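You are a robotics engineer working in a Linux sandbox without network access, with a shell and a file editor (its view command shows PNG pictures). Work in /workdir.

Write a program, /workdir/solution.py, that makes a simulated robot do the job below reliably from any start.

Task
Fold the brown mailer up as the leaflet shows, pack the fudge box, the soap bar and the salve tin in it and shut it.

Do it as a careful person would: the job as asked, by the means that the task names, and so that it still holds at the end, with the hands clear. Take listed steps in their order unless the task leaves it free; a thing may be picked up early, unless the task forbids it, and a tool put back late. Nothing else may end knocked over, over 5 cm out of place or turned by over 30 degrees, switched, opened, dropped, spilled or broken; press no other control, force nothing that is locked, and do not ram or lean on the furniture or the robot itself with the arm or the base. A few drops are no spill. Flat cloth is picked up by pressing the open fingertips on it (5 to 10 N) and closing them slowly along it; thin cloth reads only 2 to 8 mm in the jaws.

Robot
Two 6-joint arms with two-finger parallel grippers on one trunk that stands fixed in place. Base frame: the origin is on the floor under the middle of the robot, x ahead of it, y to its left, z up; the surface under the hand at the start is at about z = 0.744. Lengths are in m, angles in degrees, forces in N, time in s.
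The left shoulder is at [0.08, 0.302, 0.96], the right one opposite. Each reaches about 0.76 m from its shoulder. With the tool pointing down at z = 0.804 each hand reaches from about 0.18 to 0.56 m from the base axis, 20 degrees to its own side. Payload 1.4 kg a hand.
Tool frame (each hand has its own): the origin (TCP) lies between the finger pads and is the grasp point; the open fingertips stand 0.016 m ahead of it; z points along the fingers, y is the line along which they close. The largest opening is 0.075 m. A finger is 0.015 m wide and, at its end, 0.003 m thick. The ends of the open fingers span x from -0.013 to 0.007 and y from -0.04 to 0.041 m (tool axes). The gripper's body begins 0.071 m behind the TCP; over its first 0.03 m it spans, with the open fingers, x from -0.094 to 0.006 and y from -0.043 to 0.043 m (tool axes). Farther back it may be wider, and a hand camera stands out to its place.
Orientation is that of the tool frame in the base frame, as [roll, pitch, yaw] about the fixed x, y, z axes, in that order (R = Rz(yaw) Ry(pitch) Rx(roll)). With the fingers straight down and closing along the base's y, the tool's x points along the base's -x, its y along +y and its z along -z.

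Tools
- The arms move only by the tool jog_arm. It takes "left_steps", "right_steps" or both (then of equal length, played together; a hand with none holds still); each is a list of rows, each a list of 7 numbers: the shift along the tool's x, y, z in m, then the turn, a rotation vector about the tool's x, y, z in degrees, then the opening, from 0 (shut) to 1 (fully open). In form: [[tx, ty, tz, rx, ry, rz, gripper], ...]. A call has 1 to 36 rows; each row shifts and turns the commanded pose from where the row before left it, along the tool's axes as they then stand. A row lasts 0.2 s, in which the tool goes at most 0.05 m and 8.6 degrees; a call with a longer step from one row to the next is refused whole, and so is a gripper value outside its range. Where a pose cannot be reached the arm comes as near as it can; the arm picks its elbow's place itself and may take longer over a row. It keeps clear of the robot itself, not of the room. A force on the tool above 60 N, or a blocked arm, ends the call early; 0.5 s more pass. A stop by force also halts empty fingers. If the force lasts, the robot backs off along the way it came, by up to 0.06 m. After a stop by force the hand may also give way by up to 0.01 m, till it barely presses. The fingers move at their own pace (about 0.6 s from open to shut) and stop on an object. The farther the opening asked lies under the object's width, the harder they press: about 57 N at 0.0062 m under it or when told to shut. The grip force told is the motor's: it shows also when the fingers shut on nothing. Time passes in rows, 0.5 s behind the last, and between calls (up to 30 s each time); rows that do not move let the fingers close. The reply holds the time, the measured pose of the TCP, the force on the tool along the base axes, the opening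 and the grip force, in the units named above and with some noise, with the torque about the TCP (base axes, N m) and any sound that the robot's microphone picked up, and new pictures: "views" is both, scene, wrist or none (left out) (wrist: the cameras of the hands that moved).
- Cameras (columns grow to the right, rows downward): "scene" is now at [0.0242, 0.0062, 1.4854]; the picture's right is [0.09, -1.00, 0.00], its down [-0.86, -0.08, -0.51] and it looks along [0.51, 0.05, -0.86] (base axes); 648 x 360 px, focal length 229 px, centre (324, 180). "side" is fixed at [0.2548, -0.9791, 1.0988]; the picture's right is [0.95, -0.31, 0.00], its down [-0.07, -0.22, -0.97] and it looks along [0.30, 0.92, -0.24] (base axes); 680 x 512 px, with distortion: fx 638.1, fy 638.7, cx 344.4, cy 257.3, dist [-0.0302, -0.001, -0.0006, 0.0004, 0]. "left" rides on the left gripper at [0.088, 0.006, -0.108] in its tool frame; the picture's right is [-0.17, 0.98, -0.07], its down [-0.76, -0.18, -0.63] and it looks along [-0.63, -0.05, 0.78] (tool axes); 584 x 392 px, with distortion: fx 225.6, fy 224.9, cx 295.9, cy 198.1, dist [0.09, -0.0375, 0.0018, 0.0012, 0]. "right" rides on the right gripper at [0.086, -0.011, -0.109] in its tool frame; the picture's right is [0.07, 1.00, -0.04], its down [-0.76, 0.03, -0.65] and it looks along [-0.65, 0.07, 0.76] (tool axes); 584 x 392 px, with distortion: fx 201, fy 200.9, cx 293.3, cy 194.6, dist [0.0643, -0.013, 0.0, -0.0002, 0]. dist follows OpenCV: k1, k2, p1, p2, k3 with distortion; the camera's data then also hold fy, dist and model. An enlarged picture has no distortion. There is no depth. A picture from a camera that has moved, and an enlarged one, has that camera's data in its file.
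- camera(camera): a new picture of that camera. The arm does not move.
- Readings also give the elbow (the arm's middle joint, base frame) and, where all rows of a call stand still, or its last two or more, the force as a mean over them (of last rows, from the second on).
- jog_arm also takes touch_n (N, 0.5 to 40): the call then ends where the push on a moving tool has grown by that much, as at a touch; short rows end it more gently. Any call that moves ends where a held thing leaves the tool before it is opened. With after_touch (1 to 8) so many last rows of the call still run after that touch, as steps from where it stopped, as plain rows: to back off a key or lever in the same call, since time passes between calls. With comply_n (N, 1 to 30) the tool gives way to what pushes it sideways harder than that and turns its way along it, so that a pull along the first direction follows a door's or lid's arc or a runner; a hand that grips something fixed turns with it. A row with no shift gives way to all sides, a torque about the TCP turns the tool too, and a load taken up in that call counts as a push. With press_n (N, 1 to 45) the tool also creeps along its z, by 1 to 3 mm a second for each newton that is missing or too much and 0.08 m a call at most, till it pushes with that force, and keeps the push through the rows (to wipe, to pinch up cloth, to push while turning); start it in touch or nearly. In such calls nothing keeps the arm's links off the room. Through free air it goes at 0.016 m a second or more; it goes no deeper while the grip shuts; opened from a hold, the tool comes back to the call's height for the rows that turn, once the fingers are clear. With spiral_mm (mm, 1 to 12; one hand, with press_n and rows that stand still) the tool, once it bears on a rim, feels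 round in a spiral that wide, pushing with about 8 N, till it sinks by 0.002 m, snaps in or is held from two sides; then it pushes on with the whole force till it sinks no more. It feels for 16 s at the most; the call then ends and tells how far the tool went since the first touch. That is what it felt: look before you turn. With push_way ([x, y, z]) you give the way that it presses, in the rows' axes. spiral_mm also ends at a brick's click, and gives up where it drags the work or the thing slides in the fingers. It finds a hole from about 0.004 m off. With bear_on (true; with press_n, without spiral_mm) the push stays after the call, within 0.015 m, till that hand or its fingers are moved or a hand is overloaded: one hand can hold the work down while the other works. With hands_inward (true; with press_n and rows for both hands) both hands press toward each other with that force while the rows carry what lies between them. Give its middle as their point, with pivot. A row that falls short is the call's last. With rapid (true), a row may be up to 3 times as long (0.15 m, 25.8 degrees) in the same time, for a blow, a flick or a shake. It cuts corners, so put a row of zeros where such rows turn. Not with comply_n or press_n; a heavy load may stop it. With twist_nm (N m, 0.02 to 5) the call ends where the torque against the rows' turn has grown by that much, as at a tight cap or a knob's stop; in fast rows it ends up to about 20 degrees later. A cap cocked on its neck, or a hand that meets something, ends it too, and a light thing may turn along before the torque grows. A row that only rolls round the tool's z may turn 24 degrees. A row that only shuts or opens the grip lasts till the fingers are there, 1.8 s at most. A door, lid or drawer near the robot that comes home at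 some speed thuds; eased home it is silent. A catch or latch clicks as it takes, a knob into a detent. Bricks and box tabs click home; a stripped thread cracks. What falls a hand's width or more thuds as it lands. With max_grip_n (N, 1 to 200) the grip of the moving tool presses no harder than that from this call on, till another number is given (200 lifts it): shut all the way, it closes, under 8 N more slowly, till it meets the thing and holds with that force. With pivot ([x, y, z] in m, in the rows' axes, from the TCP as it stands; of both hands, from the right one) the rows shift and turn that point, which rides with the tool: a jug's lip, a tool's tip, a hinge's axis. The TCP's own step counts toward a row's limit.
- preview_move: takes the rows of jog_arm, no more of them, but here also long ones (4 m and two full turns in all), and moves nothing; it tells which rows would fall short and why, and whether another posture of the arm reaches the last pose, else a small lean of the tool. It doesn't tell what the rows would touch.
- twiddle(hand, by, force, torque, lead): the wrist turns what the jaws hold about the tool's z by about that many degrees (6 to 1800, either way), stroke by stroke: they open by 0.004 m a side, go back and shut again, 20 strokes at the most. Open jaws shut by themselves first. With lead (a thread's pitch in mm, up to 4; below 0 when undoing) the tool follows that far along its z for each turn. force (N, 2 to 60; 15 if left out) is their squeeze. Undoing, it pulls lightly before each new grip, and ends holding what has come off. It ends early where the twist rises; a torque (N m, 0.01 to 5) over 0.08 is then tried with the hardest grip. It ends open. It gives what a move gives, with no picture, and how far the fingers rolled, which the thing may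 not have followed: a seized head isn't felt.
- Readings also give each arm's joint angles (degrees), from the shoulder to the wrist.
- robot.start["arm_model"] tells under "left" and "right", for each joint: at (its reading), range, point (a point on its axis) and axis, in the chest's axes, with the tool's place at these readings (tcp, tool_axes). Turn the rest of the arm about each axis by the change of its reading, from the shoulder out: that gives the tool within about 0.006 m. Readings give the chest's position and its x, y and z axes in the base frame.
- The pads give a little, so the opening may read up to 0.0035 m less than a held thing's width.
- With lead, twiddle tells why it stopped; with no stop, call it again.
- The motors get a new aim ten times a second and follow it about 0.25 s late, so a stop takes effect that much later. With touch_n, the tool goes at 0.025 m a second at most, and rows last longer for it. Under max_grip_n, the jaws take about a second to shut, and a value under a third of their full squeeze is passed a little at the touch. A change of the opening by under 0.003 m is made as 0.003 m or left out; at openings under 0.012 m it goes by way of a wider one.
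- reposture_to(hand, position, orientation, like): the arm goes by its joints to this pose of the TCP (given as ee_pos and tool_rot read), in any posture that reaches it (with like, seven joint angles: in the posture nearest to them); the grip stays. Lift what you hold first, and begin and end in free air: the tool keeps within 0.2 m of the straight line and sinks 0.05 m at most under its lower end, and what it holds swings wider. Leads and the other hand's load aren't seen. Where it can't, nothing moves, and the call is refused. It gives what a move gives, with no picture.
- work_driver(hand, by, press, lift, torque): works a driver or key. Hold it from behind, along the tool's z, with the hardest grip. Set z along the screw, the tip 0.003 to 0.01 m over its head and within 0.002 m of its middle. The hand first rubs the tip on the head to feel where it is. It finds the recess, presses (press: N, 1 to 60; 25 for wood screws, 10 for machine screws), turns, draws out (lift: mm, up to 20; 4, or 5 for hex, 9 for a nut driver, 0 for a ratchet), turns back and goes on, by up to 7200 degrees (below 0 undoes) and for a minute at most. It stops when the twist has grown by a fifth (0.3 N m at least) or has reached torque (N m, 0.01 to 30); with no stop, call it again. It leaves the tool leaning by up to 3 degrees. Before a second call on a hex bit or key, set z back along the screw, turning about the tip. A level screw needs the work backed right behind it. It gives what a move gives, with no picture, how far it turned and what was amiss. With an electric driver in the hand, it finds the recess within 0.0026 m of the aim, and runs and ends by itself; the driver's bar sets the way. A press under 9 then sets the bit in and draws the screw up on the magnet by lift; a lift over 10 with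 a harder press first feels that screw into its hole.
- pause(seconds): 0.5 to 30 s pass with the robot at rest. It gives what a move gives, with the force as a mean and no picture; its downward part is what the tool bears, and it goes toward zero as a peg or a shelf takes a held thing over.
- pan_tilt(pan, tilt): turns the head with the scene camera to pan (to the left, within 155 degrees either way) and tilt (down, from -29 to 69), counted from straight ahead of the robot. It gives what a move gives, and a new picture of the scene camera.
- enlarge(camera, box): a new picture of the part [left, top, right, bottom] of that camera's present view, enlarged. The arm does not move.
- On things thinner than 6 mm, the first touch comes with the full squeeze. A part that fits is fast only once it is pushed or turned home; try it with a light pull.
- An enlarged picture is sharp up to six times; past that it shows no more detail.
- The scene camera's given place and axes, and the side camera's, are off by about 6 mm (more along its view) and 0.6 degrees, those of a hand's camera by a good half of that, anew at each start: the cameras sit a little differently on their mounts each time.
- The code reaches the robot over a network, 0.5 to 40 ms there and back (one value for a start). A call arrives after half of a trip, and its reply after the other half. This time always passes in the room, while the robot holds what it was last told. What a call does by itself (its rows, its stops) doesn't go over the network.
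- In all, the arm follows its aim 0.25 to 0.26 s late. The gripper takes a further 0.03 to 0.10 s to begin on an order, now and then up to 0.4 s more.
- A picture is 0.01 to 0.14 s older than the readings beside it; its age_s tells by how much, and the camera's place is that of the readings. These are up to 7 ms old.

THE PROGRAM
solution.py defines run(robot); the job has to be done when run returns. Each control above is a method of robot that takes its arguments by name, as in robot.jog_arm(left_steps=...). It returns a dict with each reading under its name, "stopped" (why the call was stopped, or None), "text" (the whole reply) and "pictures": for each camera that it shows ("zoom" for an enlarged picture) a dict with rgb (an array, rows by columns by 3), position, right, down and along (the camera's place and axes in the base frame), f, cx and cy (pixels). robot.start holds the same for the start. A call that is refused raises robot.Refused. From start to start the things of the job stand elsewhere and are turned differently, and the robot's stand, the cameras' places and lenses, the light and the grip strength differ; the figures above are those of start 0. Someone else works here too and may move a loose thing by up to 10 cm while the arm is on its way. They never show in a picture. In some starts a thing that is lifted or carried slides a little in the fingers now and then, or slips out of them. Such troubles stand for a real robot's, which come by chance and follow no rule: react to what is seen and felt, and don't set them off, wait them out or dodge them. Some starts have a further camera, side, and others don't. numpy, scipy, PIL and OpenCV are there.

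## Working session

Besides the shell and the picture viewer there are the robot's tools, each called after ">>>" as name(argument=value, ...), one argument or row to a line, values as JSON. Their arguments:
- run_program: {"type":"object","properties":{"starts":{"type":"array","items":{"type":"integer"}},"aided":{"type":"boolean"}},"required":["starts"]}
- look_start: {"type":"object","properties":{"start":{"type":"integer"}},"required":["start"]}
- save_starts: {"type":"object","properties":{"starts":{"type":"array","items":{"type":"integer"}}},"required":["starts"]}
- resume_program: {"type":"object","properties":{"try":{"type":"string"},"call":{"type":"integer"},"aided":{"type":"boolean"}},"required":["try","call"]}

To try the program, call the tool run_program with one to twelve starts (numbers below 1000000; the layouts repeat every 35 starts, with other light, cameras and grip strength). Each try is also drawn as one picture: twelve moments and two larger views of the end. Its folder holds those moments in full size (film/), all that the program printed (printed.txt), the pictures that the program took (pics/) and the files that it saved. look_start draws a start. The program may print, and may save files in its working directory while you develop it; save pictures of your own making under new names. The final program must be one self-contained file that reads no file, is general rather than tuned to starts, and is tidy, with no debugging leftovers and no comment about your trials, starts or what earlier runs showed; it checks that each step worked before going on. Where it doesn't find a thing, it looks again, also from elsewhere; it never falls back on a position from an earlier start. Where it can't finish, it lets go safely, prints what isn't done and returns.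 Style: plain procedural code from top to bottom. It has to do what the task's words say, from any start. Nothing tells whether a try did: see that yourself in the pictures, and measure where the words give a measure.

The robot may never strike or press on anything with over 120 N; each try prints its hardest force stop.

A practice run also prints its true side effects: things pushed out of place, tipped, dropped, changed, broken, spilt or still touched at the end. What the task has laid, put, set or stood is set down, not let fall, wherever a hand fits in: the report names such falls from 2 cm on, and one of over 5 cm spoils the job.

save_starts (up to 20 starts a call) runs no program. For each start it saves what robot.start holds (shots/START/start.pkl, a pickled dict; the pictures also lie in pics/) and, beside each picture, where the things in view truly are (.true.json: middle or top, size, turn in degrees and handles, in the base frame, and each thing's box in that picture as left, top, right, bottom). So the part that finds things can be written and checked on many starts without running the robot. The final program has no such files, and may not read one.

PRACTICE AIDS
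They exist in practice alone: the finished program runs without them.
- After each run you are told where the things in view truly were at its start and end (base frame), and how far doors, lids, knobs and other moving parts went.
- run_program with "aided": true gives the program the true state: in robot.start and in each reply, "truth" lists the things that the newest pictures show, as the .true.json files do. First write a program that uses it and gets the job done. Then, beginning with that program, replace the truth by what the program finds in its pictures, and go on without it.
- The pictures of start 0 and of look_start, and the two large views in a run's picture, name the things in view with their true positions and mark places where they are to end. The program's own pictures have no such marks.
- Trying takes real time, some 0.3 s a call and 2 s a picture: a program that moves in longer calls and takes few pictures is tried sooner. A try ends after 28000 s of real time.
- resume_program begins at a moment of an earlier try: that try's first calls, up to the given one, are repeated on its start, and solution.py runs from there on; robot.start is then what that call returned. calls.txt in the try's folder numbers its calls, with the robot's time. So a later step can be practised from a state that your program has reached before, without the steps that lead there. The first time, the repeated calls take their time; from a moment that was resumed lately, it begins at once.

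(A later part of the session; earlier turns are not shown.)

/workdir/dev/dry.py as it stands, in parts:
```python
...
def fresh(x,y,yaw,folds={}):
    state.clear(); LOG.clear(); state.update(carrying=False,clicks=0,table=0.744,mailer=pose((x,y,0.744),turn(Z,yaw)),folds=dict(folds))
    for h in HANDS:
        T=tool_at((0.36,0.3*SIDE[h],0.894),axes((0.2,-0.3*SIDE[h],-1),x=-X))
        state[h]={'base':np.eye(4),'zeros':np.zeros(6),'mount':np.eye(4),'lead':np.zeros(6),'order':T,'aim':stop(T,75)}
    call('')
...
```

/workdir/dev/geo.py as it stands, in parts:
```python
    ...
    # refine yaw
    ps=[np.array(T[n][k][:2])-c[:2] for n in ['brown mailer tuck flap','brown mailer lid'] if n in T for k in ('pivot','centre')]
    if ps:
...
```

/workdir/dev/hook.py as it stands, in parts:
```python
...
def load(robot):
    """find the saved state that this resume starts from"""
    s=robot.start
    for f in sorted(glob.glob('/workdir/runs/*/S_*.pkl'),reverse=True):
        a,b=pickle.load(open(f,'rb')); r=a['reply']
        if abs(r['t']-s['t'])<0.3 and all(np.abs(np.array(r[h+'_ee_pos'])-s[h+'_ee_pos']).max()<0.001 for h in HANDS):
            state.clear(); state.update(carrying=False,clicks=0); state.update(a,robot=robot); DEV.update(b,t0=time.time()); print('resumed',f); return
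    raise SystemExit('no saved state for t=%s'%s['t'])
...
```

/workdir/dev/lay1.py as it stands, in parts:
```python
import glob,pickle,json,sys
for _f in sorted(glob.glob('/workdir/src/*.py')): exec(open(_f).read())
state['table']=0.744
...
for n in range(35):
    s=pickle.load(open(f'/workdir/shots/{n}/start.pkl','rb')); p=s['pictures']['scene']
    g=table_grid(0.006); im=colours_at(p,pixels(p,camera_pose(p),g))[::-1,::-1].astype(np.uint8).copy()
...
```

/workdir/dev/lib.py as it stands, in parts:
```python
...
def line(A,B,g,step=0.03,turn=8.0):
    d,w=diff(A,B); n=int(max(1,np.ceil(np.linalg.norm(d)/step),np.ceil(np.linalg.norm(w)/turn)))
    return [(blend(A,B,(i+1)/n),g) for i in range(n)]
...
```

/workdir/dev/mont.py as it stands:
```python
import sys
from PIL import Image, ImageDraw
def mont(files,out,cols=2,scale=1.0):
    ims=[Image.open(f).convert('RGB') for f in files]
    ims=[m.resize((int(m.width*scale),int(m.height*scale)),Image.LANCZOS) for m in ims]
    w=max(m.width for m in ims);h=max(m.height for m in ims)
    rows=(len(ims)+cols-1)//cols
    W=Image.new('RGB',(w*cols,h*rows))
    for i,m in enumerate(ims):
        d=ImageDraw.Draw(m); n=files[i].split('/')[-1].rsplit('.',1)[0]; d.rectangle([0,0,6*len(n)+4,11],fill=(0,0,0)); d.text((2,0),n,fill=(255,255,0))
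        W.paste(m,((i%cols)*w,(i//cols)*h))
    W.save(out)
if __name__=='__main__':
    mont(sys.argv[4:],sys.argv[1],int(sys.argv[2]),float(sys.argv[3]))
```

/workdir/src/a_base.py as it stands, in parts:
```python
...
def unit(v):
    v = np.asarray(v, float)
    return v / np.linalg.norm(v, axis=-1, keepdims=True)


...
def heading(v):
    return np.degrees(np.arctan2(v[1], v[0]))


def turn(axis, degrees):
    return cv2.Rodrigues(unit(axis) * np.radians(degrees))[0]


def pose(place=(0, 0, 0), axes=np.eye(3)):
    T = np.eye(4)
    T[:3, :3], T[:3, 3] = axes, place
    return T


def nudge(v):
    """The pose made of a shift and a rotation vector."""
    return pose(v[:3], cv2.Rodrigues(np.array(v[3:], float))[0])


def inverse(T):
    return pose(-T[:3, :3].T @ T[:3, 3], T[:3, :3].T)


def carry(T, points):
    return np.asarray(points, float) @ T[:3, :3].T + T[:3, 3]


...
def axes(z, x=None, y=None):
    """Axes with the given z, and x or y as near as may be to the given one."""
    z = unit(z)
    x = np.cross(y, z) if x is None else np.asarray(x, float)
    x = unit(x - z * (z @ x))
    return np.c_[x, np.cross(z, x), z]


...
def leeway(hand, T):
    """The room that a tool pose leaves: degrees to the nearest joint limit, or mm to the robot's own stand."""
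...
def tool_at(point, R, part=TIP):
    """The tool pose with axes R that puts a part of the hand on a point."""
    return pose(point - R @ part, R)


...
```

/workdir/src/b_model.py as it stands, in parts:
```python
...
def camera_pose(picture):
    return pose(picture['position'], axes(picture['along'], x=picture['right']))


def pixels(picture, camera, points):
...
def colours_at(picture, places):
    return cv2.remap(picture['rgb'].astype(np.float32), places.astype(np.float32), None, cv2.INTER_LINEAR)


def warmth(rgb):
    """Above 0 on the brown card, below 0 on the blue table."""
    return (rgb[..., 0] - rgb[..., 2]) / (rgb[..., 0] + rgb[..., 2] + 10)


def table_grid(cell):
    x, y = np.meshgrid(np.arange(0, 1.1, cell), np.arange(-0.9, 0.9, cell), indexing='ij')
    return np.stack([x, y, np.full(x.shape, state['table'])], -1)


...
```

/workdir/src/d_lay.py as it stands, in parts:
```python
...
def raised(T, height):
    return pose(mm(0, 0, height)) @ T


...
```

View /workdir/pics/m.png

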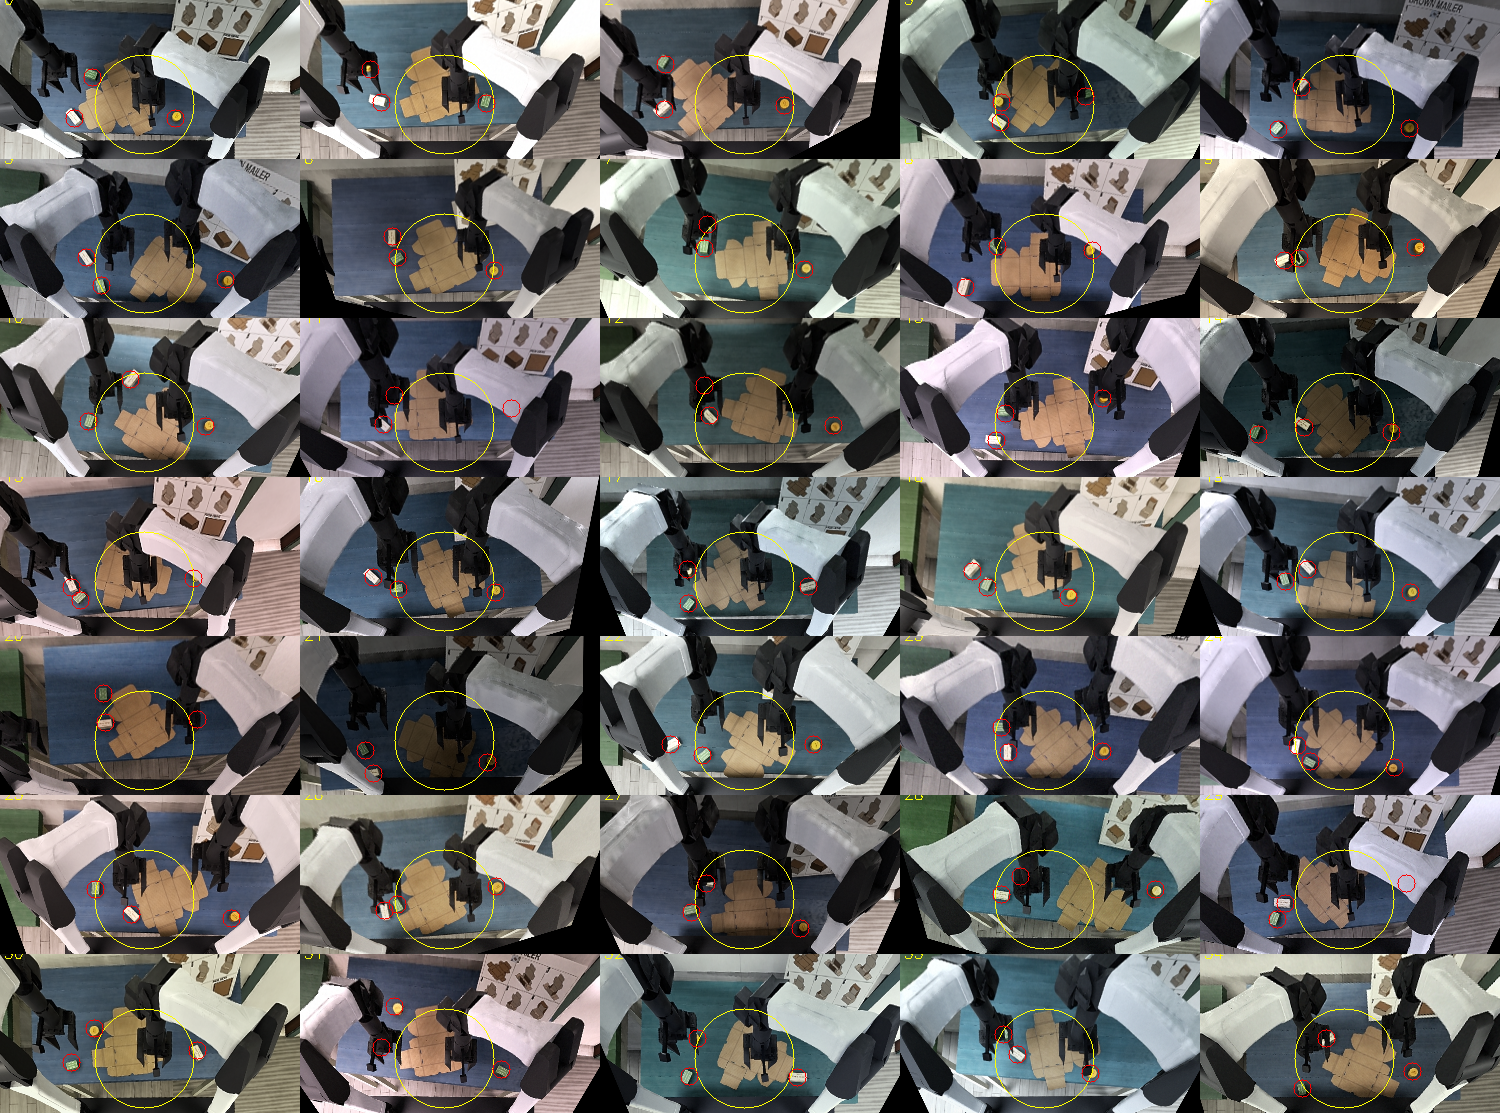

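>>> save_starts(
  starts=[35,36,37,38,39,40,41,42,43,44,45,49,56,62,63,66,68,91,97,126],
)

```text
shots/35: start.pkl, pics/000_scene.true.json, pics/000_right.true.json, pics/000_left.true.json, pics/000_side.true.json
shots/36: start.pkl, pics/000_scene.true.json, pics/000_right.true.json, pics/000_left.true.json, pics/000_side.true.json
shots/37: start.pkl, pics/000_scene.true.json, pics/000_right.true.json, pics/000_left.true.json, pics/000_side.true.json
shots/38: start.pkl, pics/000_scene.true.json, pics/000_right.true.json, pics/000_left.true.json, pics/000_side.true.json
shots/39: start.pkl, pics/000_scene.true.json, pics/000_right.true.json, pics/000_left.true.json, pics/000_side.true.json
shots/40: start.pkl, pics/000_scene.true.json, pics/000_right.true.json, pics/000_left.true.json, pics/000_side.true.json
shots/41: start.pkl, pics/000_scene.true.json, pics/000_right.true.json, pics/000_left.true.json, pics/000_side.true.json
shots/42: start.pkl, pics/000_scene.true.json, pics/000_right.true.json, pics/000_left.true.json, pics/000_side.true.json
shots/43: start.pkl, pics/000_scene.true.json, pics/000_right.true.json, pics/000_left.true.json, pics/000_side.true.json
shots/44: start.pkl, pics/000_scene.true.json, pics/000_right.true.json, pics/000_left.true.json, pics/000_side.true.json
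shots/45: start.pkl, pics/000_scene.true.json, pics/000_right.true.json, pics/000_left.true.json, pics/000_side.true.json
shots/49: start.pkl, pics/000_scene.true.json, pics/000_right.true.json, pics/000_left.true.json, pics/000_side.true.json
shots/56: start.pkl, pics/000_scene.true.json, pics/000_right.true.json, pics/000_left.true.json, pics/000_side.true.json
shots/62: start.pkl, pics/000_scene.true.json, pics/000_right.true.json, pics/000_left.true.json, pics/000_side.true.json
shots/63: start.pkl, pics/000_scene.true.json, pics/000_right.true.json, pics/000_left.true.json, pics/000_side.true.json
shots/66: start.pkl, pics/000_scene.true.json, pics/000_right.true.json, pics/000_left.true.json, pics/000_side.true.json
shots/68: start.pkl, pics/000_scene.true.json, pics/000_right.true.json, pics/000_left.true.json, pics/000_side.true.json
shots/91: start.pkl, pics/000_scene.true.json, pics/000_right.true.json, pics/000_left.true.json, pics/000_side.true.json
shots/97: start.pkl, pics/000_scene.true.json, pics/000_right.true.json, pics/000_left.true.json, pics/000_side.true.json
shots/126: start.pkl, pics/000_scene.true.json, pics/000_right.true.json, pics/000_left.true.json, pics/000_side.true.json
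```

```bash
cd /workdir && cat > dev/lay2.py <<'EOF'
import glob,pickle,json,sys,os
import numpy as np
for n in sorted(map(int,os.listdir('/workdir/shots')),key=lambda n:(n%35,n)):
    T={}
    for f in glob.glob(f'/workdir/shots/{n}/pics/*.true.json'):
        d=json.load(open(f)); T.update({t['name']:t for t in (d if isinstance(d,list) else d['things'])})
    o=f'{n:3d} '
    for k in ('fudge box','soap bar','salve tin'):
        if k not in T: o+='  -  | '; continue
        t=T[k]; c=t['centre']; v=np.array(c[:2])-(0.06,0.3*np.sign(c[1])); rel=(t['yaw']-np.degrees(np.arctan2(v[1],v[0]))+90)%180-90
        o+=f"{c[0]*100:.0f},{c[1]*100:.0f} r{np.hypot(*v)*100:.0f} a{rel:.0f} {'x'.join(str(round(s*1000)) for s in t['size'])}{' T' if t['tilt'] else ''}| "
    print(o)
EOF
python3 dev/lay2.py; python3 -c "
import pickle
D=pickle.load(open('/workdir/runs/022_start5/D.pkl','rb'));print(type(D),[ (k,type(v)) for k,v in D.items()] if isinstance(D,dict) else [type(v) for v in D])"; ls runs/022_start5/pics
```

```text
  0 33,45 r30 a9 90x42x19| 57,34 r51 a65 70x45x20| 33,-16 r30 a-59 51x51x20| 
 35 33,45 r30 a9 90x42x19| 57,34 r51 a65 70x45x20| 33,-16 r30 a-59 51x51x20| 
  1 42,41 r38 a59 89x42x22| 42,-22 r37 a-28 73x47x19| 62,47 r59 a2 49x49x20| 
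 36 42,41 r38 a59 89x42x22| 42,-22 r37 a-28 73x47x19| 62,47 r59 a2 49x49x20| 
  2 38,51 r38 a-82 96x45x19| 65,50 r63 a-52 65x42x19| 40,-21 r35 a3 54x54x18| 
 37 38,51 r38 a-82 96x45x19| 65,50 r63 a-52 65x42x19| 40,-21 r35 a3 54x54x18| 
  3 31,29 r25 a58 97x45x19| 46,-22 r41 a-86 71x46x19| 42,28 r36 a-37 51x51x19| 
 38 31,29 r25 a58 97x45x19| 46,-22 r41 a-86 71x46x19| 42,28 r36 a-37 51x51x19| 
  4 51,28 r45 a-39 92x43x19| 26,43 r24 a-73 66x42x20| 27,-36 r22 a-1 54x54x18| 
 39 51,28 r45 a-39 92x43x19| 26,43 r24 a-73 66x42x20| 27,-36 r22 a-1 54x54x18| 
  5 45,38 r39 a23 84x39x20| 28,29 r22 a18 73x47x20| 32,-46 r30 a36 53x53x19| 
 40 45,38 r39 a23 84x39x20| 28,29 r22 a18 73x47x20| 32,-46 r30 a36 53x53x19| 
  6 57,34 r51 a-4 86x40x20| 45,31 r39 a-59 70x45x20| 37,-27 r31 a-65 52x52x18| 
 41 57,34 r51 a-4 86x40x20| 45,31 r39 a-59 70x45x20| 37,-27 r31 a-65 52x52x18| 
  7 65,25 r59 a57 89x42x21| 50,26 r44 a-2 72x46x22| 38,-33 r32 a89 50x50x18| 
 42 65,25 r59 a57 89x42x21| 50,26 r44 a-2 72x46x22| 38,-33 r32 a89 50x50x18| 
  8 27,50 r29 a-59 96x45x22| 51,31 r45 a44 74x48x19| 49,-26 r43 a-46 51x51x18| 
 43 27,50 r29 a-59 96x45x22| 51,31 r45 a44 74x48x19| 49,-26 r43 a-46 51x51x18| 
  9 43,39 r38 a-82 88x41x20| 44,30 r38 a37 65x42x20| 50,-40 r46 a-63 55x55x20| 
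 44 43,39 r38 a-82 88x41x20| 44,30 r38 a37 65x42x20| 50,-40 r46 a-63 55x55x20| 
 10 67,11 r63 a-22 94x44x19| 42,37 r36 a-28 69x44x19| 39,-34 r33 a18 50x50x20| 
 45 67,11 r63 a-22 94x44x19| 42,37 r36 a-28 69x44x19| 39,-34 r33 a18 50x50x20| 
 11 40,40 r35 a32 89x42x20| 57,33 r51 a-18 71x46x18| 50,-38 r44 a64 51x51x20| 
 12 45,24 r40 a53 85x39x20| 63,27 r57 a-43 72x46x21| 39,-50 r39 a75 51x51x18| 
 13 30,32 r24 a80 85x39x21| 47,26 r41 a-83 72x46x20| 56,-32 r50 a-7 52x52x18| 
 14 38,27 r32 a62 84x39x21| 34,54 r37 a-64 73x47x20| 35,-26 r29 a-63 51x51x20| 
 49 38,27 r32 a62 84x39x21| 34,54 r37 a-64 73x47x20| 35,-26 r29 a-63 51x51x20| 
 15 38,47 r36 a-3 88x41x20| 30,41 r26 a-69 69x44x19| 43,-27 r37 a31 51x51x18| 
 16 43,45 r40 a25 87x40x19| 36,30 r30 a-87 67x43x19| 35,-28 r29 a26 48x48x19| 
 17 38,-36 r33 a-65 87x41x21| 28,36 r23 a-53 65x42x20| 48,37 r43 a34 50x50x18| 
 18 47,46 r44 a-63 90x42x20| 38,37 r32 a-36 67x43x21| 32,-12 r31 a-46 51x51x19| 
 19 49,25 r43 a51 84x39x21| 41,38 r36 a6 68x44x20| 35,-37 r29 a32 50x50x18| 
 20 52,26 r46 a-78 85x39x21| 70,27 r64 a5 70x45x20| 54,-29 r48 a-71 49x49x20| 
 21 21,45 r22 a55 84x39x20| 35,50 r35 a-6 67x43x21| 28,-23 r23 a9 49x49x19| 
 56 21,45 r22 a55 84x39x20| 35,50 r35 a-6 67x43x21| 28,-23 r23 a9 49x49x19| 
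 91 21,45 r22 a55 84x39x20| 35,50 r35 a-6 67x43x21| 28,-23 r23 a9 49x49x19| 
126 21,45 r22 a55 84x39x20| 35,50 r35 a-6 67x43x21| 28,-23 r23 a9 49x49x19| 
 22 39,47 r37 a-88 93x44x21| 32,28 r26 a-44 74x48x19| 39,-39 r34 a2 54x54x20| 
 23 34,25 r29 a11 85x40x21| 49,29 r43 a90 76x49x19| 34,-32 r29 a-5 49x49x18| 
 24 38,31 r32 a-13 84x39x20| 29,23 r24 a80 65x42x21| 25,-27 r19 a84 49x49x18| 
 25 32,11 r32 a81 89x41x19| 47,32 r41 a-6 71x46x19| 30,-50 r31 a-90 53x53x18| 
 26 34,39 r30 a-6 84x39x21| 38,31 r32 a22 67x43x20| 49,-28 r43 a-62 56x56x20| 
 27 50,25 r45 a83 90x42x21| 34,35 r28 a-87 69x44x21| 24,-31 r18 a-8 48x48x20| 
 62 50,25 r45 a83 90x42x21| 34,35 r28 a-87 69x44x21| 24,-31 r18 a-8 48x48x20| 
 97 50,25 r45 a83 90x42x21| 34,35 r28 a-87 69x44x21| 24,-31 r18 a-8 48x48x20| 
 28 44,28 r38 a84 85x39x21| 55,17 r51 a84 66x42x19| 47,-64 r53 a68 56x56x19| 
 63 44,28 r38 a84 85x39x21| 55,17 r51 a84 66x42x19| 47,-64 r53 a68 56x56x19| 
 29 39,38 r34 a72 89x41x19| 29,43 r27 a-49 71x45x20| 51,-34 r45 a-12 51x51x19| 
 30 46,-29 r40 a26 85x40x19| 39,46 r36 a78 67x43x20| 59,33 r53 a-2 56x56x20| 
 31 48,41 r43 a-77 85x40x19| 34,-31 r29 a66 71x46x19| 72,32 r66 a-76 55x55x19| 
 66 48,41 r43 a-77 85x40x19| 34,-31 r29 a66 71x46x19| 72,32 r66 a-76 55x55x19| 
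 32 30,-29 r24 a84 97x45x22| 30,36 r25 a-38 73x47x19| 53,31 r47 a-38 52x52x19| 
 33 44,19 r39 a70 85x40x19| 56,27 r50 a32 75x48x21| 32,-25 r26 a86 52x52x20| 
 68 44,19 r39 a70 85x40x19| 56,27 r50 a32 75x48x21| 32,-25 r26 a86 52x52x20| 
 34 53,14 r50 a-42 92x43x20| 23,28 r17 a19 66x43x20| 33,-38 r29 a-82 51x51x20| 
<class 'dict'> [('scene', <class 'dict'>), ('head', <class 'numpy.ndarray'>), ('mailer', <class 'numpy.ndarray'>), ('truth', <class 'dict'>), ('blank', <class 'tuple'>), ('fudge box', <class 'tuple'>), ('soap bar', <class 'tuple'>), ('salve tin', <class 'tuple'>)]
000_left.json
000_left.png
000_right.json
000_right.png
000_scene.json
000_scene.png
000_side.json
000_side.png
004_scene.json
004_scene.png
005_zoom.json
005_zoom.png
006_zoom.json
006_zoom.png
007_zoom.json
007_zoom.png
008_zoom.json
008_zoom.png
009_zoom.json
009_zoom.png
013_scene.json
013_scene.png
```

```bash
cd /workdir && python3 dev/mont.py pics/m.png 2 1.0 runs/022_start{5,14,21,28}/pics/004_scene.png; python3 dev/mont.py pics/m2.png 6 0.36 runs/022_start{5,7,14,21,27,28,33,34}/pics/00[789]_zoom.png; cat > dev/d9.py <<'EOF'
exec(open('/workdir/dev/dry.py').read())
fresh(0.40,0,-90)
for roll in (0,12):
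  print('roll',roll)
  for r in np.arange(0.14,0.76,0.04):
    o=f'{r:.2f} '
    for a in (0,20,40,60,75,90):
        s=''
        for p in (0,15,32,45,60):
            best=-99
            for sg in (1,-1):
              for ro in (0,roll,-roll):
                d=sg*np.array([cos(a),sin(a),0]); R=turn(d,ro)@axes(d*sin(p)-Z*cos(p),x=-d)
                T=tool_at(np.array([0.06+r,0.3,0.75]),R)
                best=max(best,min(leeway('left',T),leeway('left',raised(T,60))))
            s+='#' if best>6 else '.'
        o+=s+' '
    print(o)
EOF
python3 dev/d9.py
```

```text
roll 0
0.14 #.... #.... #.... #.... ..... ..... 
0.18 #.... #.... #.... #.... ###.. ##... 
0.22 #.... #.... ##... ##### ####. ###.. 
0.26 ##... ##... ##### ##### ####. ###.. 
0.30 ####. ####. ##### ##### ####. ###.. 
0.34 ####. ##### ##### ##### ##### ###.. 
0.38 ##### ##### ##### ##### ##### ####. 
0.42 ##### ##### ##### ##### ##### ####. 
0.46 ##### ##### ##### ##### ##### ####. 
0.50 .#### .#### .#### ##### ##### ###.. 
0.54 .#### .#### .#### ..### ..### ..... 
0.58 ..### ..### ..### ...## ..... ..... 
0.62 ..### ..### ...## ....# ..... ..... 
0.66 ...## ...## ....# ..... ..... ..... 
0.70 ....# ....# ..... ..... ..... ..... 
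0.74 ..... ..... ..... ..... ..... ..... 
roll 12
0.14 #.... #.... #.... #.... ##... ###.. 
0.18 #.... #.... #.... ##... ####. ###.. 
0.22 #.... #.... ##... ##### ####. ###.. 
0.26 ##... ##... ##### ##### ####. ###.. 
0.30 ####. ##### ##### ##### ##### ####. 
0.34 ####. ##### ##### ##### ##### ####. 
0.38 ##### ##### ##### ##### ##### ####. 
0.42 ##### ##### ##### ##### ##### ####. 
0.46 ##### ##### ##### ##### ##### ####. 
0.50 .#### .#### ##### ##### ##### ####. 
0.54 .#### .#### .#### ##### ##### ####. 
0.58 ..### ..### ..### .#### ##### ..... 
0.62 ..### ..### ..### ...## ..... ..... 
0.66 ...## ...## ...## ..... ..... ..... 
0.70 ....# ....# ....# ..... ..... ..... 
0.74 ..... ..... ..... ..... ..... ..... 
```

View /workdir/pics/m.png

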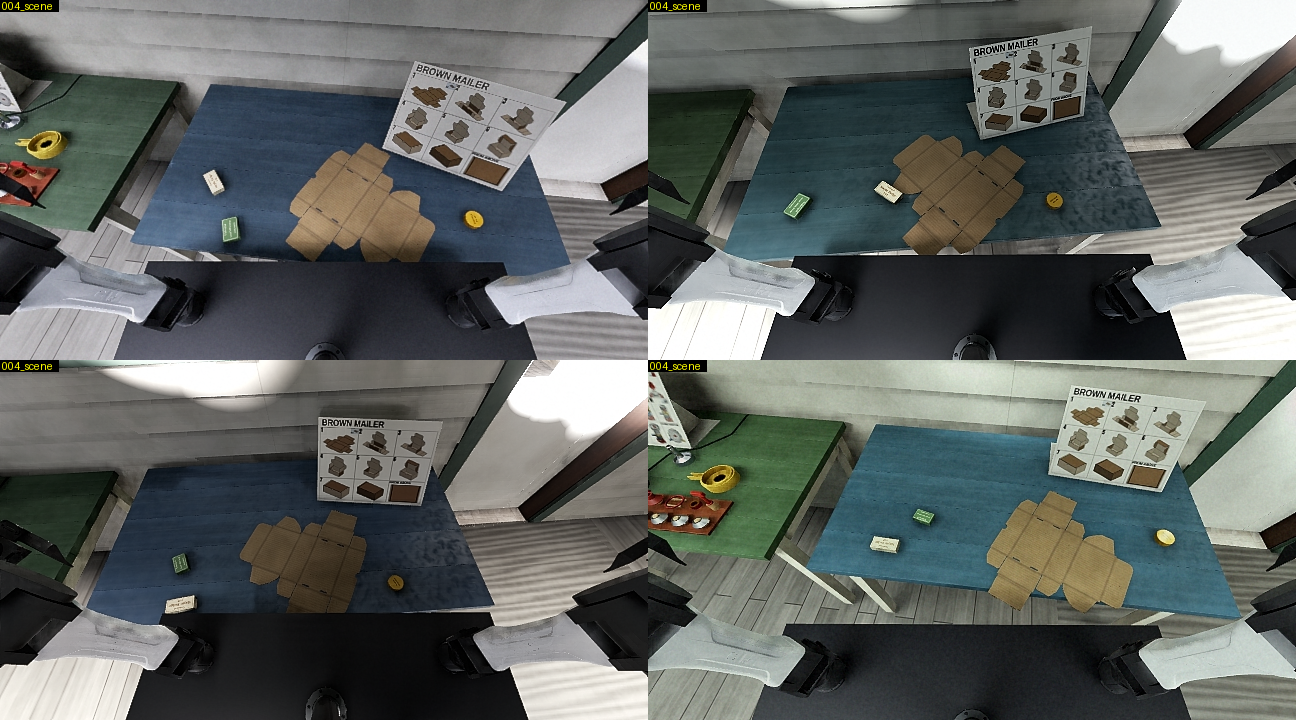

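View /workdir/pics/m2.png

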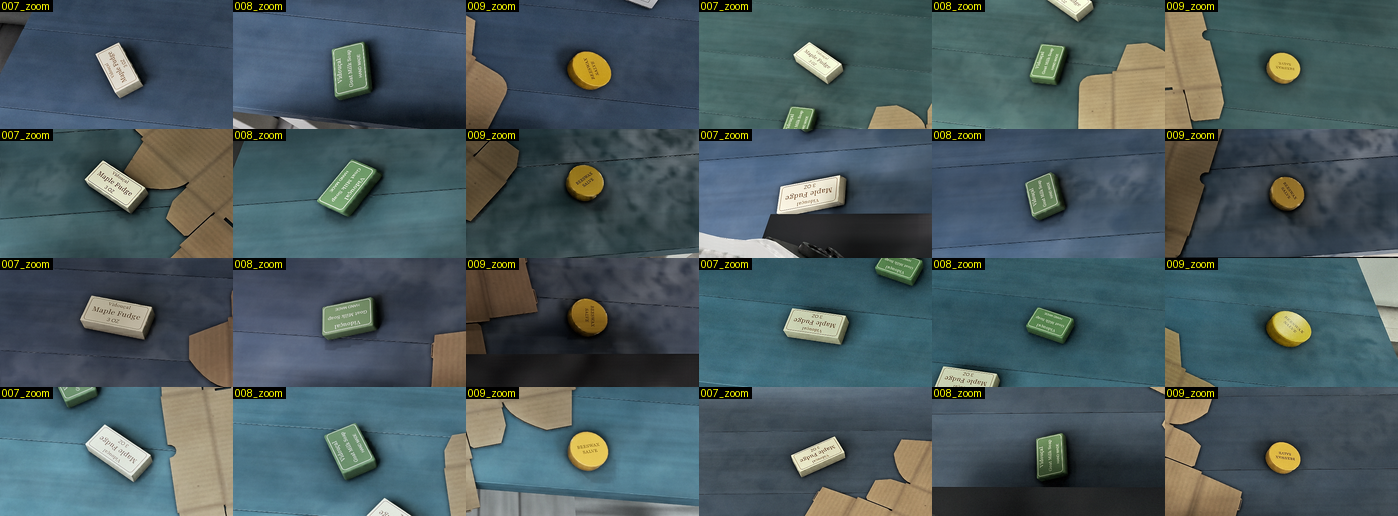

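```bash
cd /workdir && cat > dev/col1.py <<'EOF'
import glob,pickle,json,sys,os
for _f in sorted(glob.glob('/workdir/src/*.py')): exec(open(_f).read())
state['table']=0.744
pts=[]
for n in sorted(map(int,os.listdir('/workdir/shots'))):
    s=pickle.load(open(f'/workdir/shots/{n}/start.pkl','rb'))
    for cam in ('scene','left','right'):
        p=s['pictures'][cam]; d=json.load(open(f'/workdir/shots/{n}/pics/000_{cam}.true.json')); d=d if isinstance(d,list) else d['things']
        L=np.log(p['rgb'].astype(float)+4)
        g=table_grid(0.01)[30:70,40:140]; px=pixels(p,camera_pose(p),g); c=np.log(colours_at(p,px)+4).reshape(-1,3); c=c[(c[:,2]-c[:,0]>0.15)&(c[:,2]>3.3)]
        if len(c)<50: continue
        tb=np.median(c,0); pts.append(('table',cam,tb-tb[1]+[0,0,0]))
        for t in d:
            k=t['name']
            if k not in ('fudge box','soap bar','salve tin','brown mailer lid'): continue
            l,u,r,b=t['box']; w,h=r-l,b-u
            if l<2 or u<2 or r>L.shape[1]-2 or b>L.shape[0]-2: continue
            q=L[u+h//3:b-h//3,l+w//3:r-w//3].reshape(-1,3); m=np.median(q,0)
            if m.mean()<3.6: continue
            pts.append((k,cam,m-tb))
im=np.full((640,1400,3),255,np.uint8); C={'fudge box':(200,0,200),'soap bar':(0,160,0),'salve tin':(0,180,255),'brown mailer lid':(20,60,140),'table':(255,0,0)}
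for x in np.arange(-1,3.6,0.5):
    for o in (0,700): cv2.line(im,(int(o+160+150*x),0),(int(o+160+150*x),640),(220,220,220)); cv2.putText(im,f'{x}',(int(o+160+150*x),635),0,0.4,(0,0,0))
for y in np.arange(-1.25,0.8,0.25): cv2.line(im,(0,int(230-300*y)),(700,int(230-300*y)),(220,220,220)); cv2.putText(im,f'{y}',(0,int(230-300*y)),0,0.4,(0,0,0))
for y in np.arange(-1,2,0.5): cv2.line(im,(700,int(420-200*y)),(1400,int(420-200*y)),(220,220,220)); cv2.putText(im,f'{y}',(700,int(420-200*y)),0,0.4,(0,0,0))
for k,cam,m in pts:
    for P in ((160+150*(m[0]-m[2]),230-300*(m[1]-m[0])),(860+150*(m[0]-m[2]),420-200*m[1])):
        cv2.circle(im,(int(P[0]),int(P[1])),3,C[k],-1 if cam=='scene' else 1)
cv2.imwrite('/workdir/pics/m.png',im)
EOF
python3 dev/col1.py; python3 dev/mont.py pics/m2.png 4 0.6 shots/{0,3,14,21,27,63,68,91,97,126,44,23}/pics/000_left.png
```

```text
Traceback (most recent call last):
  File "/workdir/dev/col1.py", line 16, in <module>
    l,u,r,b=t['box']; w,h=r-l,b-u
            ~^^^^^^^
KeyError: 'box'
```

View /workdir/pics/m.png

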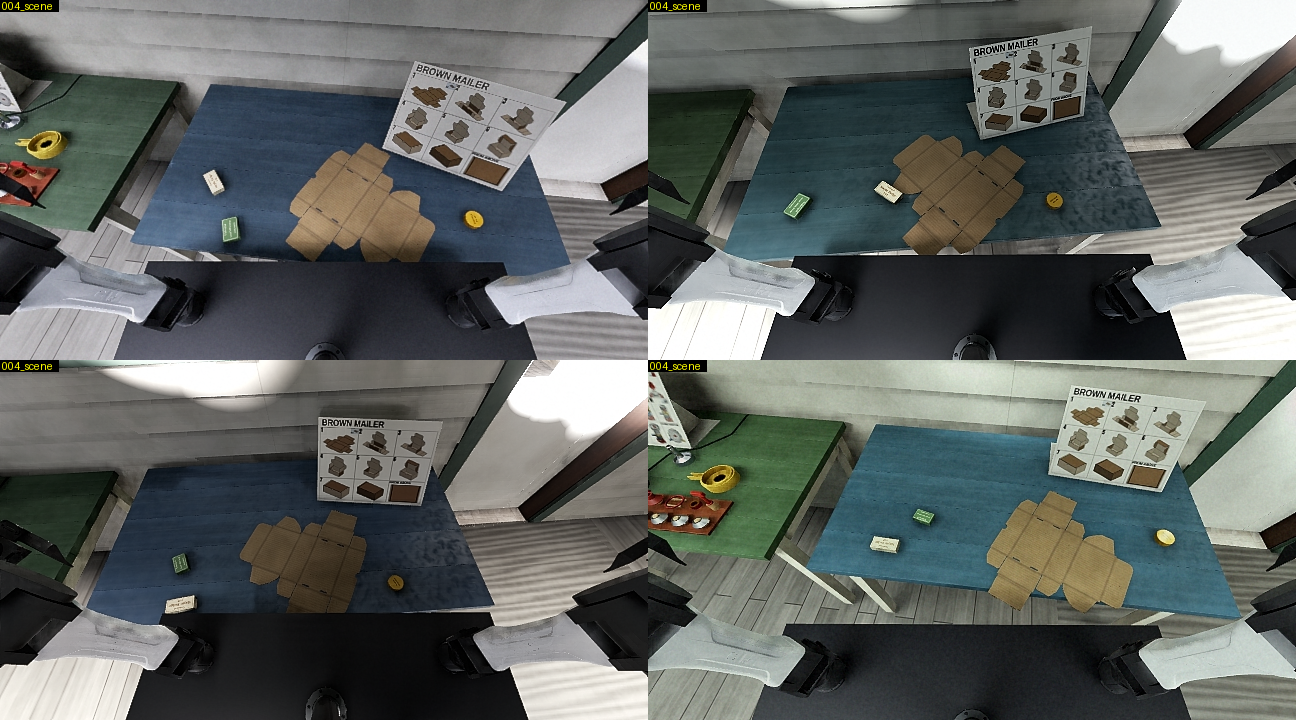

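View /workdir/pics/m2.png

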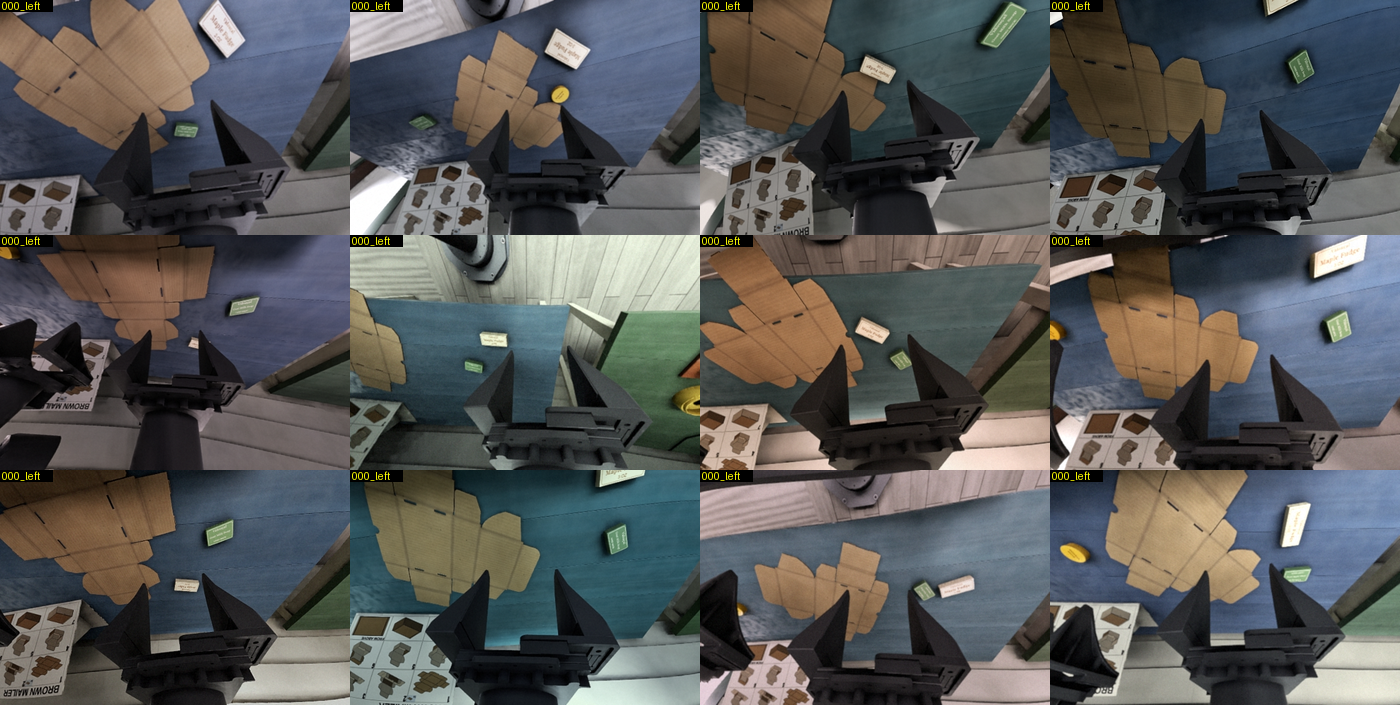

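```bash
cd /workdir && python3 - <<'EOF'
s=open('dev/col1.py').read()
s=s.replace("if k not in ('fudge box','soap bar','salve tin','brown mailer lid'): continue","if k not in ('fudge box','soap bar','salve tin') or 'box' not in t: continue")
s=s.replace("c=c[(c[:,2]-c[:,0]>0.15)&(c[:,2]>3.3)]","w=c[(c[:,0]-c[:,2]>0.35)&(c[:,0]>3.5)]; c=c[(c[:,2]-c[:,0]>0.05)&(c[:,2]>3.3)]")
s=s.replace("if len(c)<50: continue","if len(c)<50 or len(w)<100: continue")
s=s.replace("tb=np.median(c,0); pts.append(('table',cam,tb-tb[1]+[0,0,0]))","cd=np.median(w,0); tb=cd-[0.26,0,-0.42]; pts.append(('table',cam,np.median(c,0)-tb)); pts.append(('brown mailer lid',cam,cd-cd[1]))")
open('dev/col1.py','w').write(s)
EOF
python3 dev/col1.py
```

```text
(no output)
```

View /workdir/pics/m.png

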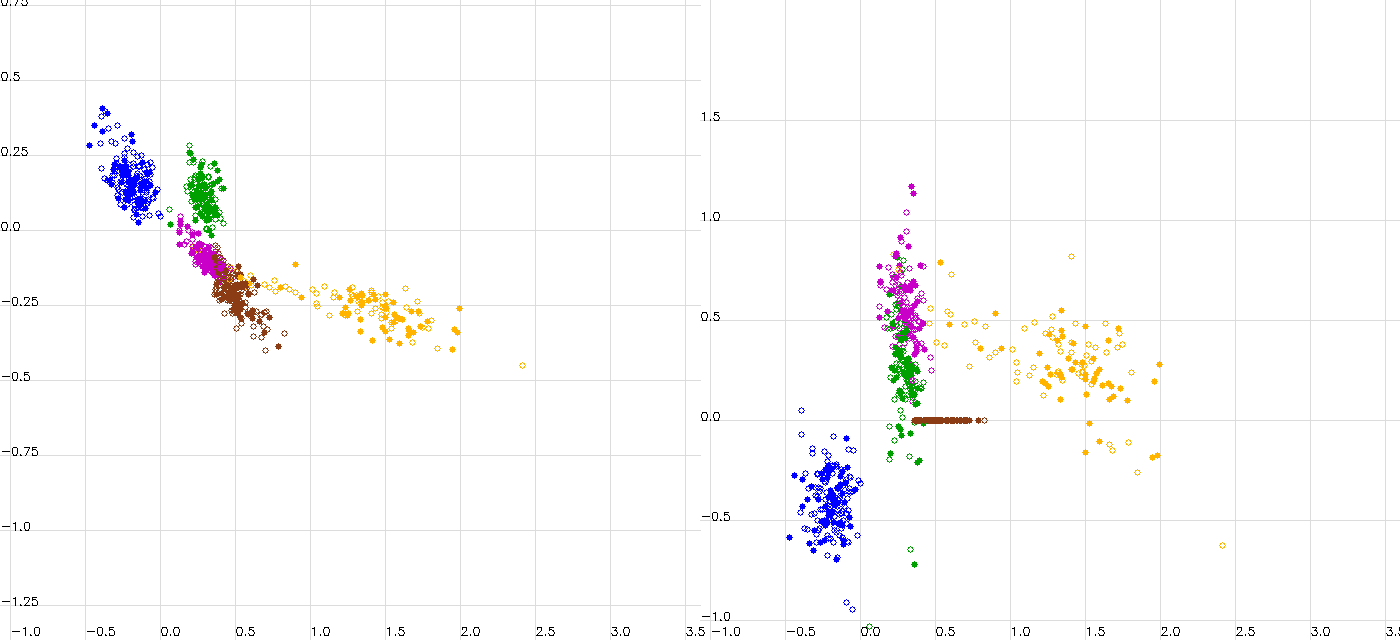

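```bash
cd /workdir && cat > src/c_items.py <<'EOF'


# ---------------------------------------------------------------- finding the goods

TALL = 0.02
GOODS = {   # usual length and width; hue, greenness and lightness as tints() gives them, and how much these vary
    'fudge box': {'size': (0.09, 0.042), 'tint': (0.5, 0.0, 0.95), 'spread': (0.2, 0.06, 0.3)},
    'soap bar': {'size': (0.07, 0.045), 'tint': (0.5, 0.24, 0.55), 'spread': (0.2, 0.08, 0.35)},
    'salve tin': {'size': (0.052, 0.052), 'tint': (1.8, 0.3, 0.65), 'spread': (0.5, 0.2, 0.35)},
}


def table_colour(picture, camera):
    rgb = colours_at(picture, pixels(picture, camera, table_grid(0.01)[15:80, 25:155])).reshape(-1, 3)
    rgb = rgb[(warmth(rgb) < -0.03) & (rgb[:, 2] > 35)]
    return np.median(rgb, 0) if len(rgb) else np.array([60.0, 75, 95])


def off_table(rgb, table):
    """Above 0 where a colour is not the table's, in light or in shadow."""
    return rgb[..., 0] - 1.27 * rgb[..., 2] * table[0] / table[2] - 2 + np.maximum(rgb[..., 0] - 2.6 * table[0], 0)


def tints(rgb, table):
    """Hue (red over blue) and lightness against the table's, and greenness."""
    own, relative = np.log(rgb + 4), np.log((rgb + 4) / (table + 4))
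    return np.stack([relative @ (1, 0, -1), own @ (-0.6, 1, -0.4), relative[..., 1]], -1)


def disc(radius, hole=0):
    far = np.hypot(*np.mgrid[-radius:radius + 1, -radius:radius + 1])
    return ((far <= radius) & (far >= hole)).astype(np.uint8)


def averaged(image, stencil):
    return cv2.filter2D(image.astype(np.float32), -1, stencil / stencil.sum())


def spot_item(name, picture, camera):
    """The place that has an item's colour and the table round it; None if there is none."""
    grid, table = table_grid(0.004) + TALL * Z, table_colour(picture, camera)
    rgb = colours_at(picture, pixels(picture, camera, grid))
    bare = (off_table(rgb, table) < -3) & (rgb[..., 2] > 0.3 * table[2])
    doubt = (((tints(averaged(rgb, disc(4)), table) - GOODS[name]['tint']) / GOODS[name]['spread']) ** 2).sum(-1)
    doubt += 40 * averaged(bare, disc(5)) + 60 * np.maximum(0.8 - averaged(bare, disc(18, 13)), 0) ** 2
    doubt += 50 * (averaged(bare, disc(18, 13)) < 0.3)
    state['doubt'] = doubt.min()
    return grid[np.unravel_index(doubt.argmin(), doubt.shape)] if doubt.min() < 20 else None


def item_corners(name, place, size):
    angles = np.arange(0, 360, 20)
    ring = np.c_[cos(angles), sin(angles)] if name == 'salve tin' else np.array([(1, 1), (-1, 1), (-1, -1), (1, -1)])
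    return carry(place, [(*corner, z) for corner in ring * size / 2 for z in (0, -0.8 * TALL)])


def fit_item(name, picture, camera, rough):
    """The pose of an item's top and its size, from its outline against the table; None if it won't fit."""
    table, usual = table_colour(picture, camera), np.array(GOODS[name]['size'])
    camera = inverse(rough) @ camera
    lens, angles = camera[:3, 3], np.arange(0, 360, 5)
    rays = np.c_[cos(angles), sin(angles), 0 * angles][:, None] * np.arange(0.008, 0.09, 0.0007)[:, None]
    bare = averaged(off_table(colours_at(picture, pixels(picture, camera, rays)), table) < 0, np.ones((1, 9))) > 0.5
    rim = rays[np.arange(len(rays)), bare.argmax(1), :2][bare.any(1) & ~bare[:, 0]]
    if len(rim) < 30:
        return None

    def shape(v):
        return nudge([v[0], v[1], 0, 0, 0, v[2]]), usual * (1 + v[3])

    def misses(v):
        corners = item_corners(name, *shape(v))
        flat = (lens + (corners - lens) * lens[2] / (lens[2] - corners[:, 2:]))[:, :2]
        hull = flat[cv2.convexHull(flat.astype(np.float32), returnPoints=False).ravel()]
        outward = unit((np.roll(hull, -1, 0) - hull) @ [[0, -1], [1, 0]])
        return np.r_[1000 * (rim @ outward.T - (hull * outward).sum(1)).max(1), 20 * v[3]]

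    fit = min((least_squares(misses, (*rim.mean(0), yaw, 0), loss='cauchy', x_scale=(0.01, 0.01, 0.3, 0.1), ftol=1e-3)
               for yaw in (0, 0.8, 1.6, 2.4)), key=lambda fit: fit.cost)
    state['fit'] = (np.abs(fit.fun) < 2).sum()
    if (np.abs(fit.fun) < 2).sum() < 30 or abs(fit.x[3]) > 0.2:
        return None
    return {'pose': rough @ shape(fit.x)[0], 'size': shape(fit.x)[1]}
EOF
cat > dev/it1.py <<'EOF'
import glob,pickle,json,sys,os,time
for _f in sorted(glob.glob('/workdir/src/*.py')): exec(open(_f).read())
np.set_printoptions(precision=1,suppress=True,linewidth=170)
ims=[]
for f in sorted(glob.glob('/workdir/runs/022_*/D.pkl')):
    D=pickle.load(open(f,'rb')); state.update(table=D['mailer'][2,3]); sc=D['scene']; cam=camera_pose(sc)@D['head']; o=f[-9:-6]
    fl=D['truth'].get('floor'); W=D['mailer']@inverse(pose(np.array(fl['centre'])-mm(0,0,1.5),turn(Z,heading(D['mailer'][:,0]))))
    for n in GOODS:
        t=D['truth'][n]; c=carry(W,t['centre']); t0=time.time(); s=spot_item(n,sc,cam)
        if s is None: o+=f" | none {state['doubt']:.0f}"; continue
        pic,cm=D[n]; r=fit_item(n,pic,cm,pose(s))
        o+=f" | d{state['doubt']:.0f} s{np.linalg.norm((s-c)[:2])*1000:.0f} n{state['fit']}"
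        if r:
            o+=f" e{(r['pose'][:2,3]-c[:2])*1000} a{(heading(r['pose'][:,0])-t['yaw']+90)%180-90 if n!='salve tin' else 0:.0f} w{(r['size'][1]-t['size'][1])*1000:.0f}"
            im=pic['rgb'].copy(); h=cv2.convexHull(pixels(pic,cm,item_corners(n,r['pose'],r['size'])).astype(np.float32)); cv2.polylines(im,[h.astype(int)],True,(255,0,0),1); m=h.reshape(-1,2).mean(0).astype(int)
            ims.append(cv2.getRectSubPix(im,(230,230),tuple(map(float,m))))
    print(o,f'{time.time()-t0:.1f}s')
ims+=[ims[0]*0]*(-len(ims)%6)
cv2.imwrite('/workdir/pics/m.png',np.vstack([np.hstack(ims[i:i+6]) for i in range(0,len(ims),6)])[...,::-1])
EOF
python3 dev/it1.py
```

```text
t14 | d1 s7 n54 e[-3.4 -1.1] a0 w2 | d1 s23 n73 e[-6.1 -4.7] a1 w-1 | d0 s9 n73 e[1.9 0.2] a0 w2 0.1s
t16 | d1 s42 n73 e[-5.1 -3.6] a0 w2 | d2 s11 n73 e[-4.  -3.8] a1 w-0 | d1 s14 n73 e[-0.4  0.8] a0 w2 0.1s
t21 | d2 s618 n73 | d0 s28 n73 e[-4.4 -5.1] a1 w-0 | d1 s8 n73 e[-0.7  0.5] a0 w2 0.1s
t22 | d0 s7 n53 e[ 4.9 -2. ] a-1 w1 | d1 s15 n73 e[ 2.2 -1. ] a-0 w-1 | d0 s22 n73 e[-4.6  2. ] a0 w2 0.1s
t27 | d0 s27 n62 e[-3.2  1.3] a0 w4 | d2 s25 n73 e[-3.  -0.4] a-0 w-1 | d0 s9 n73 e[-0.2  1.1] a0 w3 0.1s
t28 | d3 s23 n73 e[ 0.3 -3.9] a-1 w2 | d1 s9 n73 e[-1.5 -3.2] a-1 w-0 | d2 s27 n72 e[-4.5  1.3] a0 w2 0.1s
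t33 | d1 s23 n73 e[-4.1 -2.2] a0 w1 | d0 s20 n73 e[-4.1 -1.6] a-0 w1 | d1 s3 n73 e[0.7 0.8] a0 w1 0.1s
t34 | d1 s19 n64 e[ 0.2 -3.8] a-0 w3 | d0 s11 n70 e[ 2.1 -0.7] a-0 w-1 | d1 s3 n73 e[-2.3  0.6] a0 w2 0.0s
rt5 | d0 s39 n73 e[-3.  -5.5] a0 w1 | d1 s23 n73 e[-0.5 -3.2] a0 w-1 | d0 s22 n73 e[-1.7  1.9] a0 w2 0.1s
rt7 | d1 s29 n63 e[ 2.5 -6.1] a-2 w3 | d0 s12 n73 e[ 3.3 -3.5] a-0 w0 | d1 s6 n73 e[-4.4  2.5] a0 w1 0.1s
```

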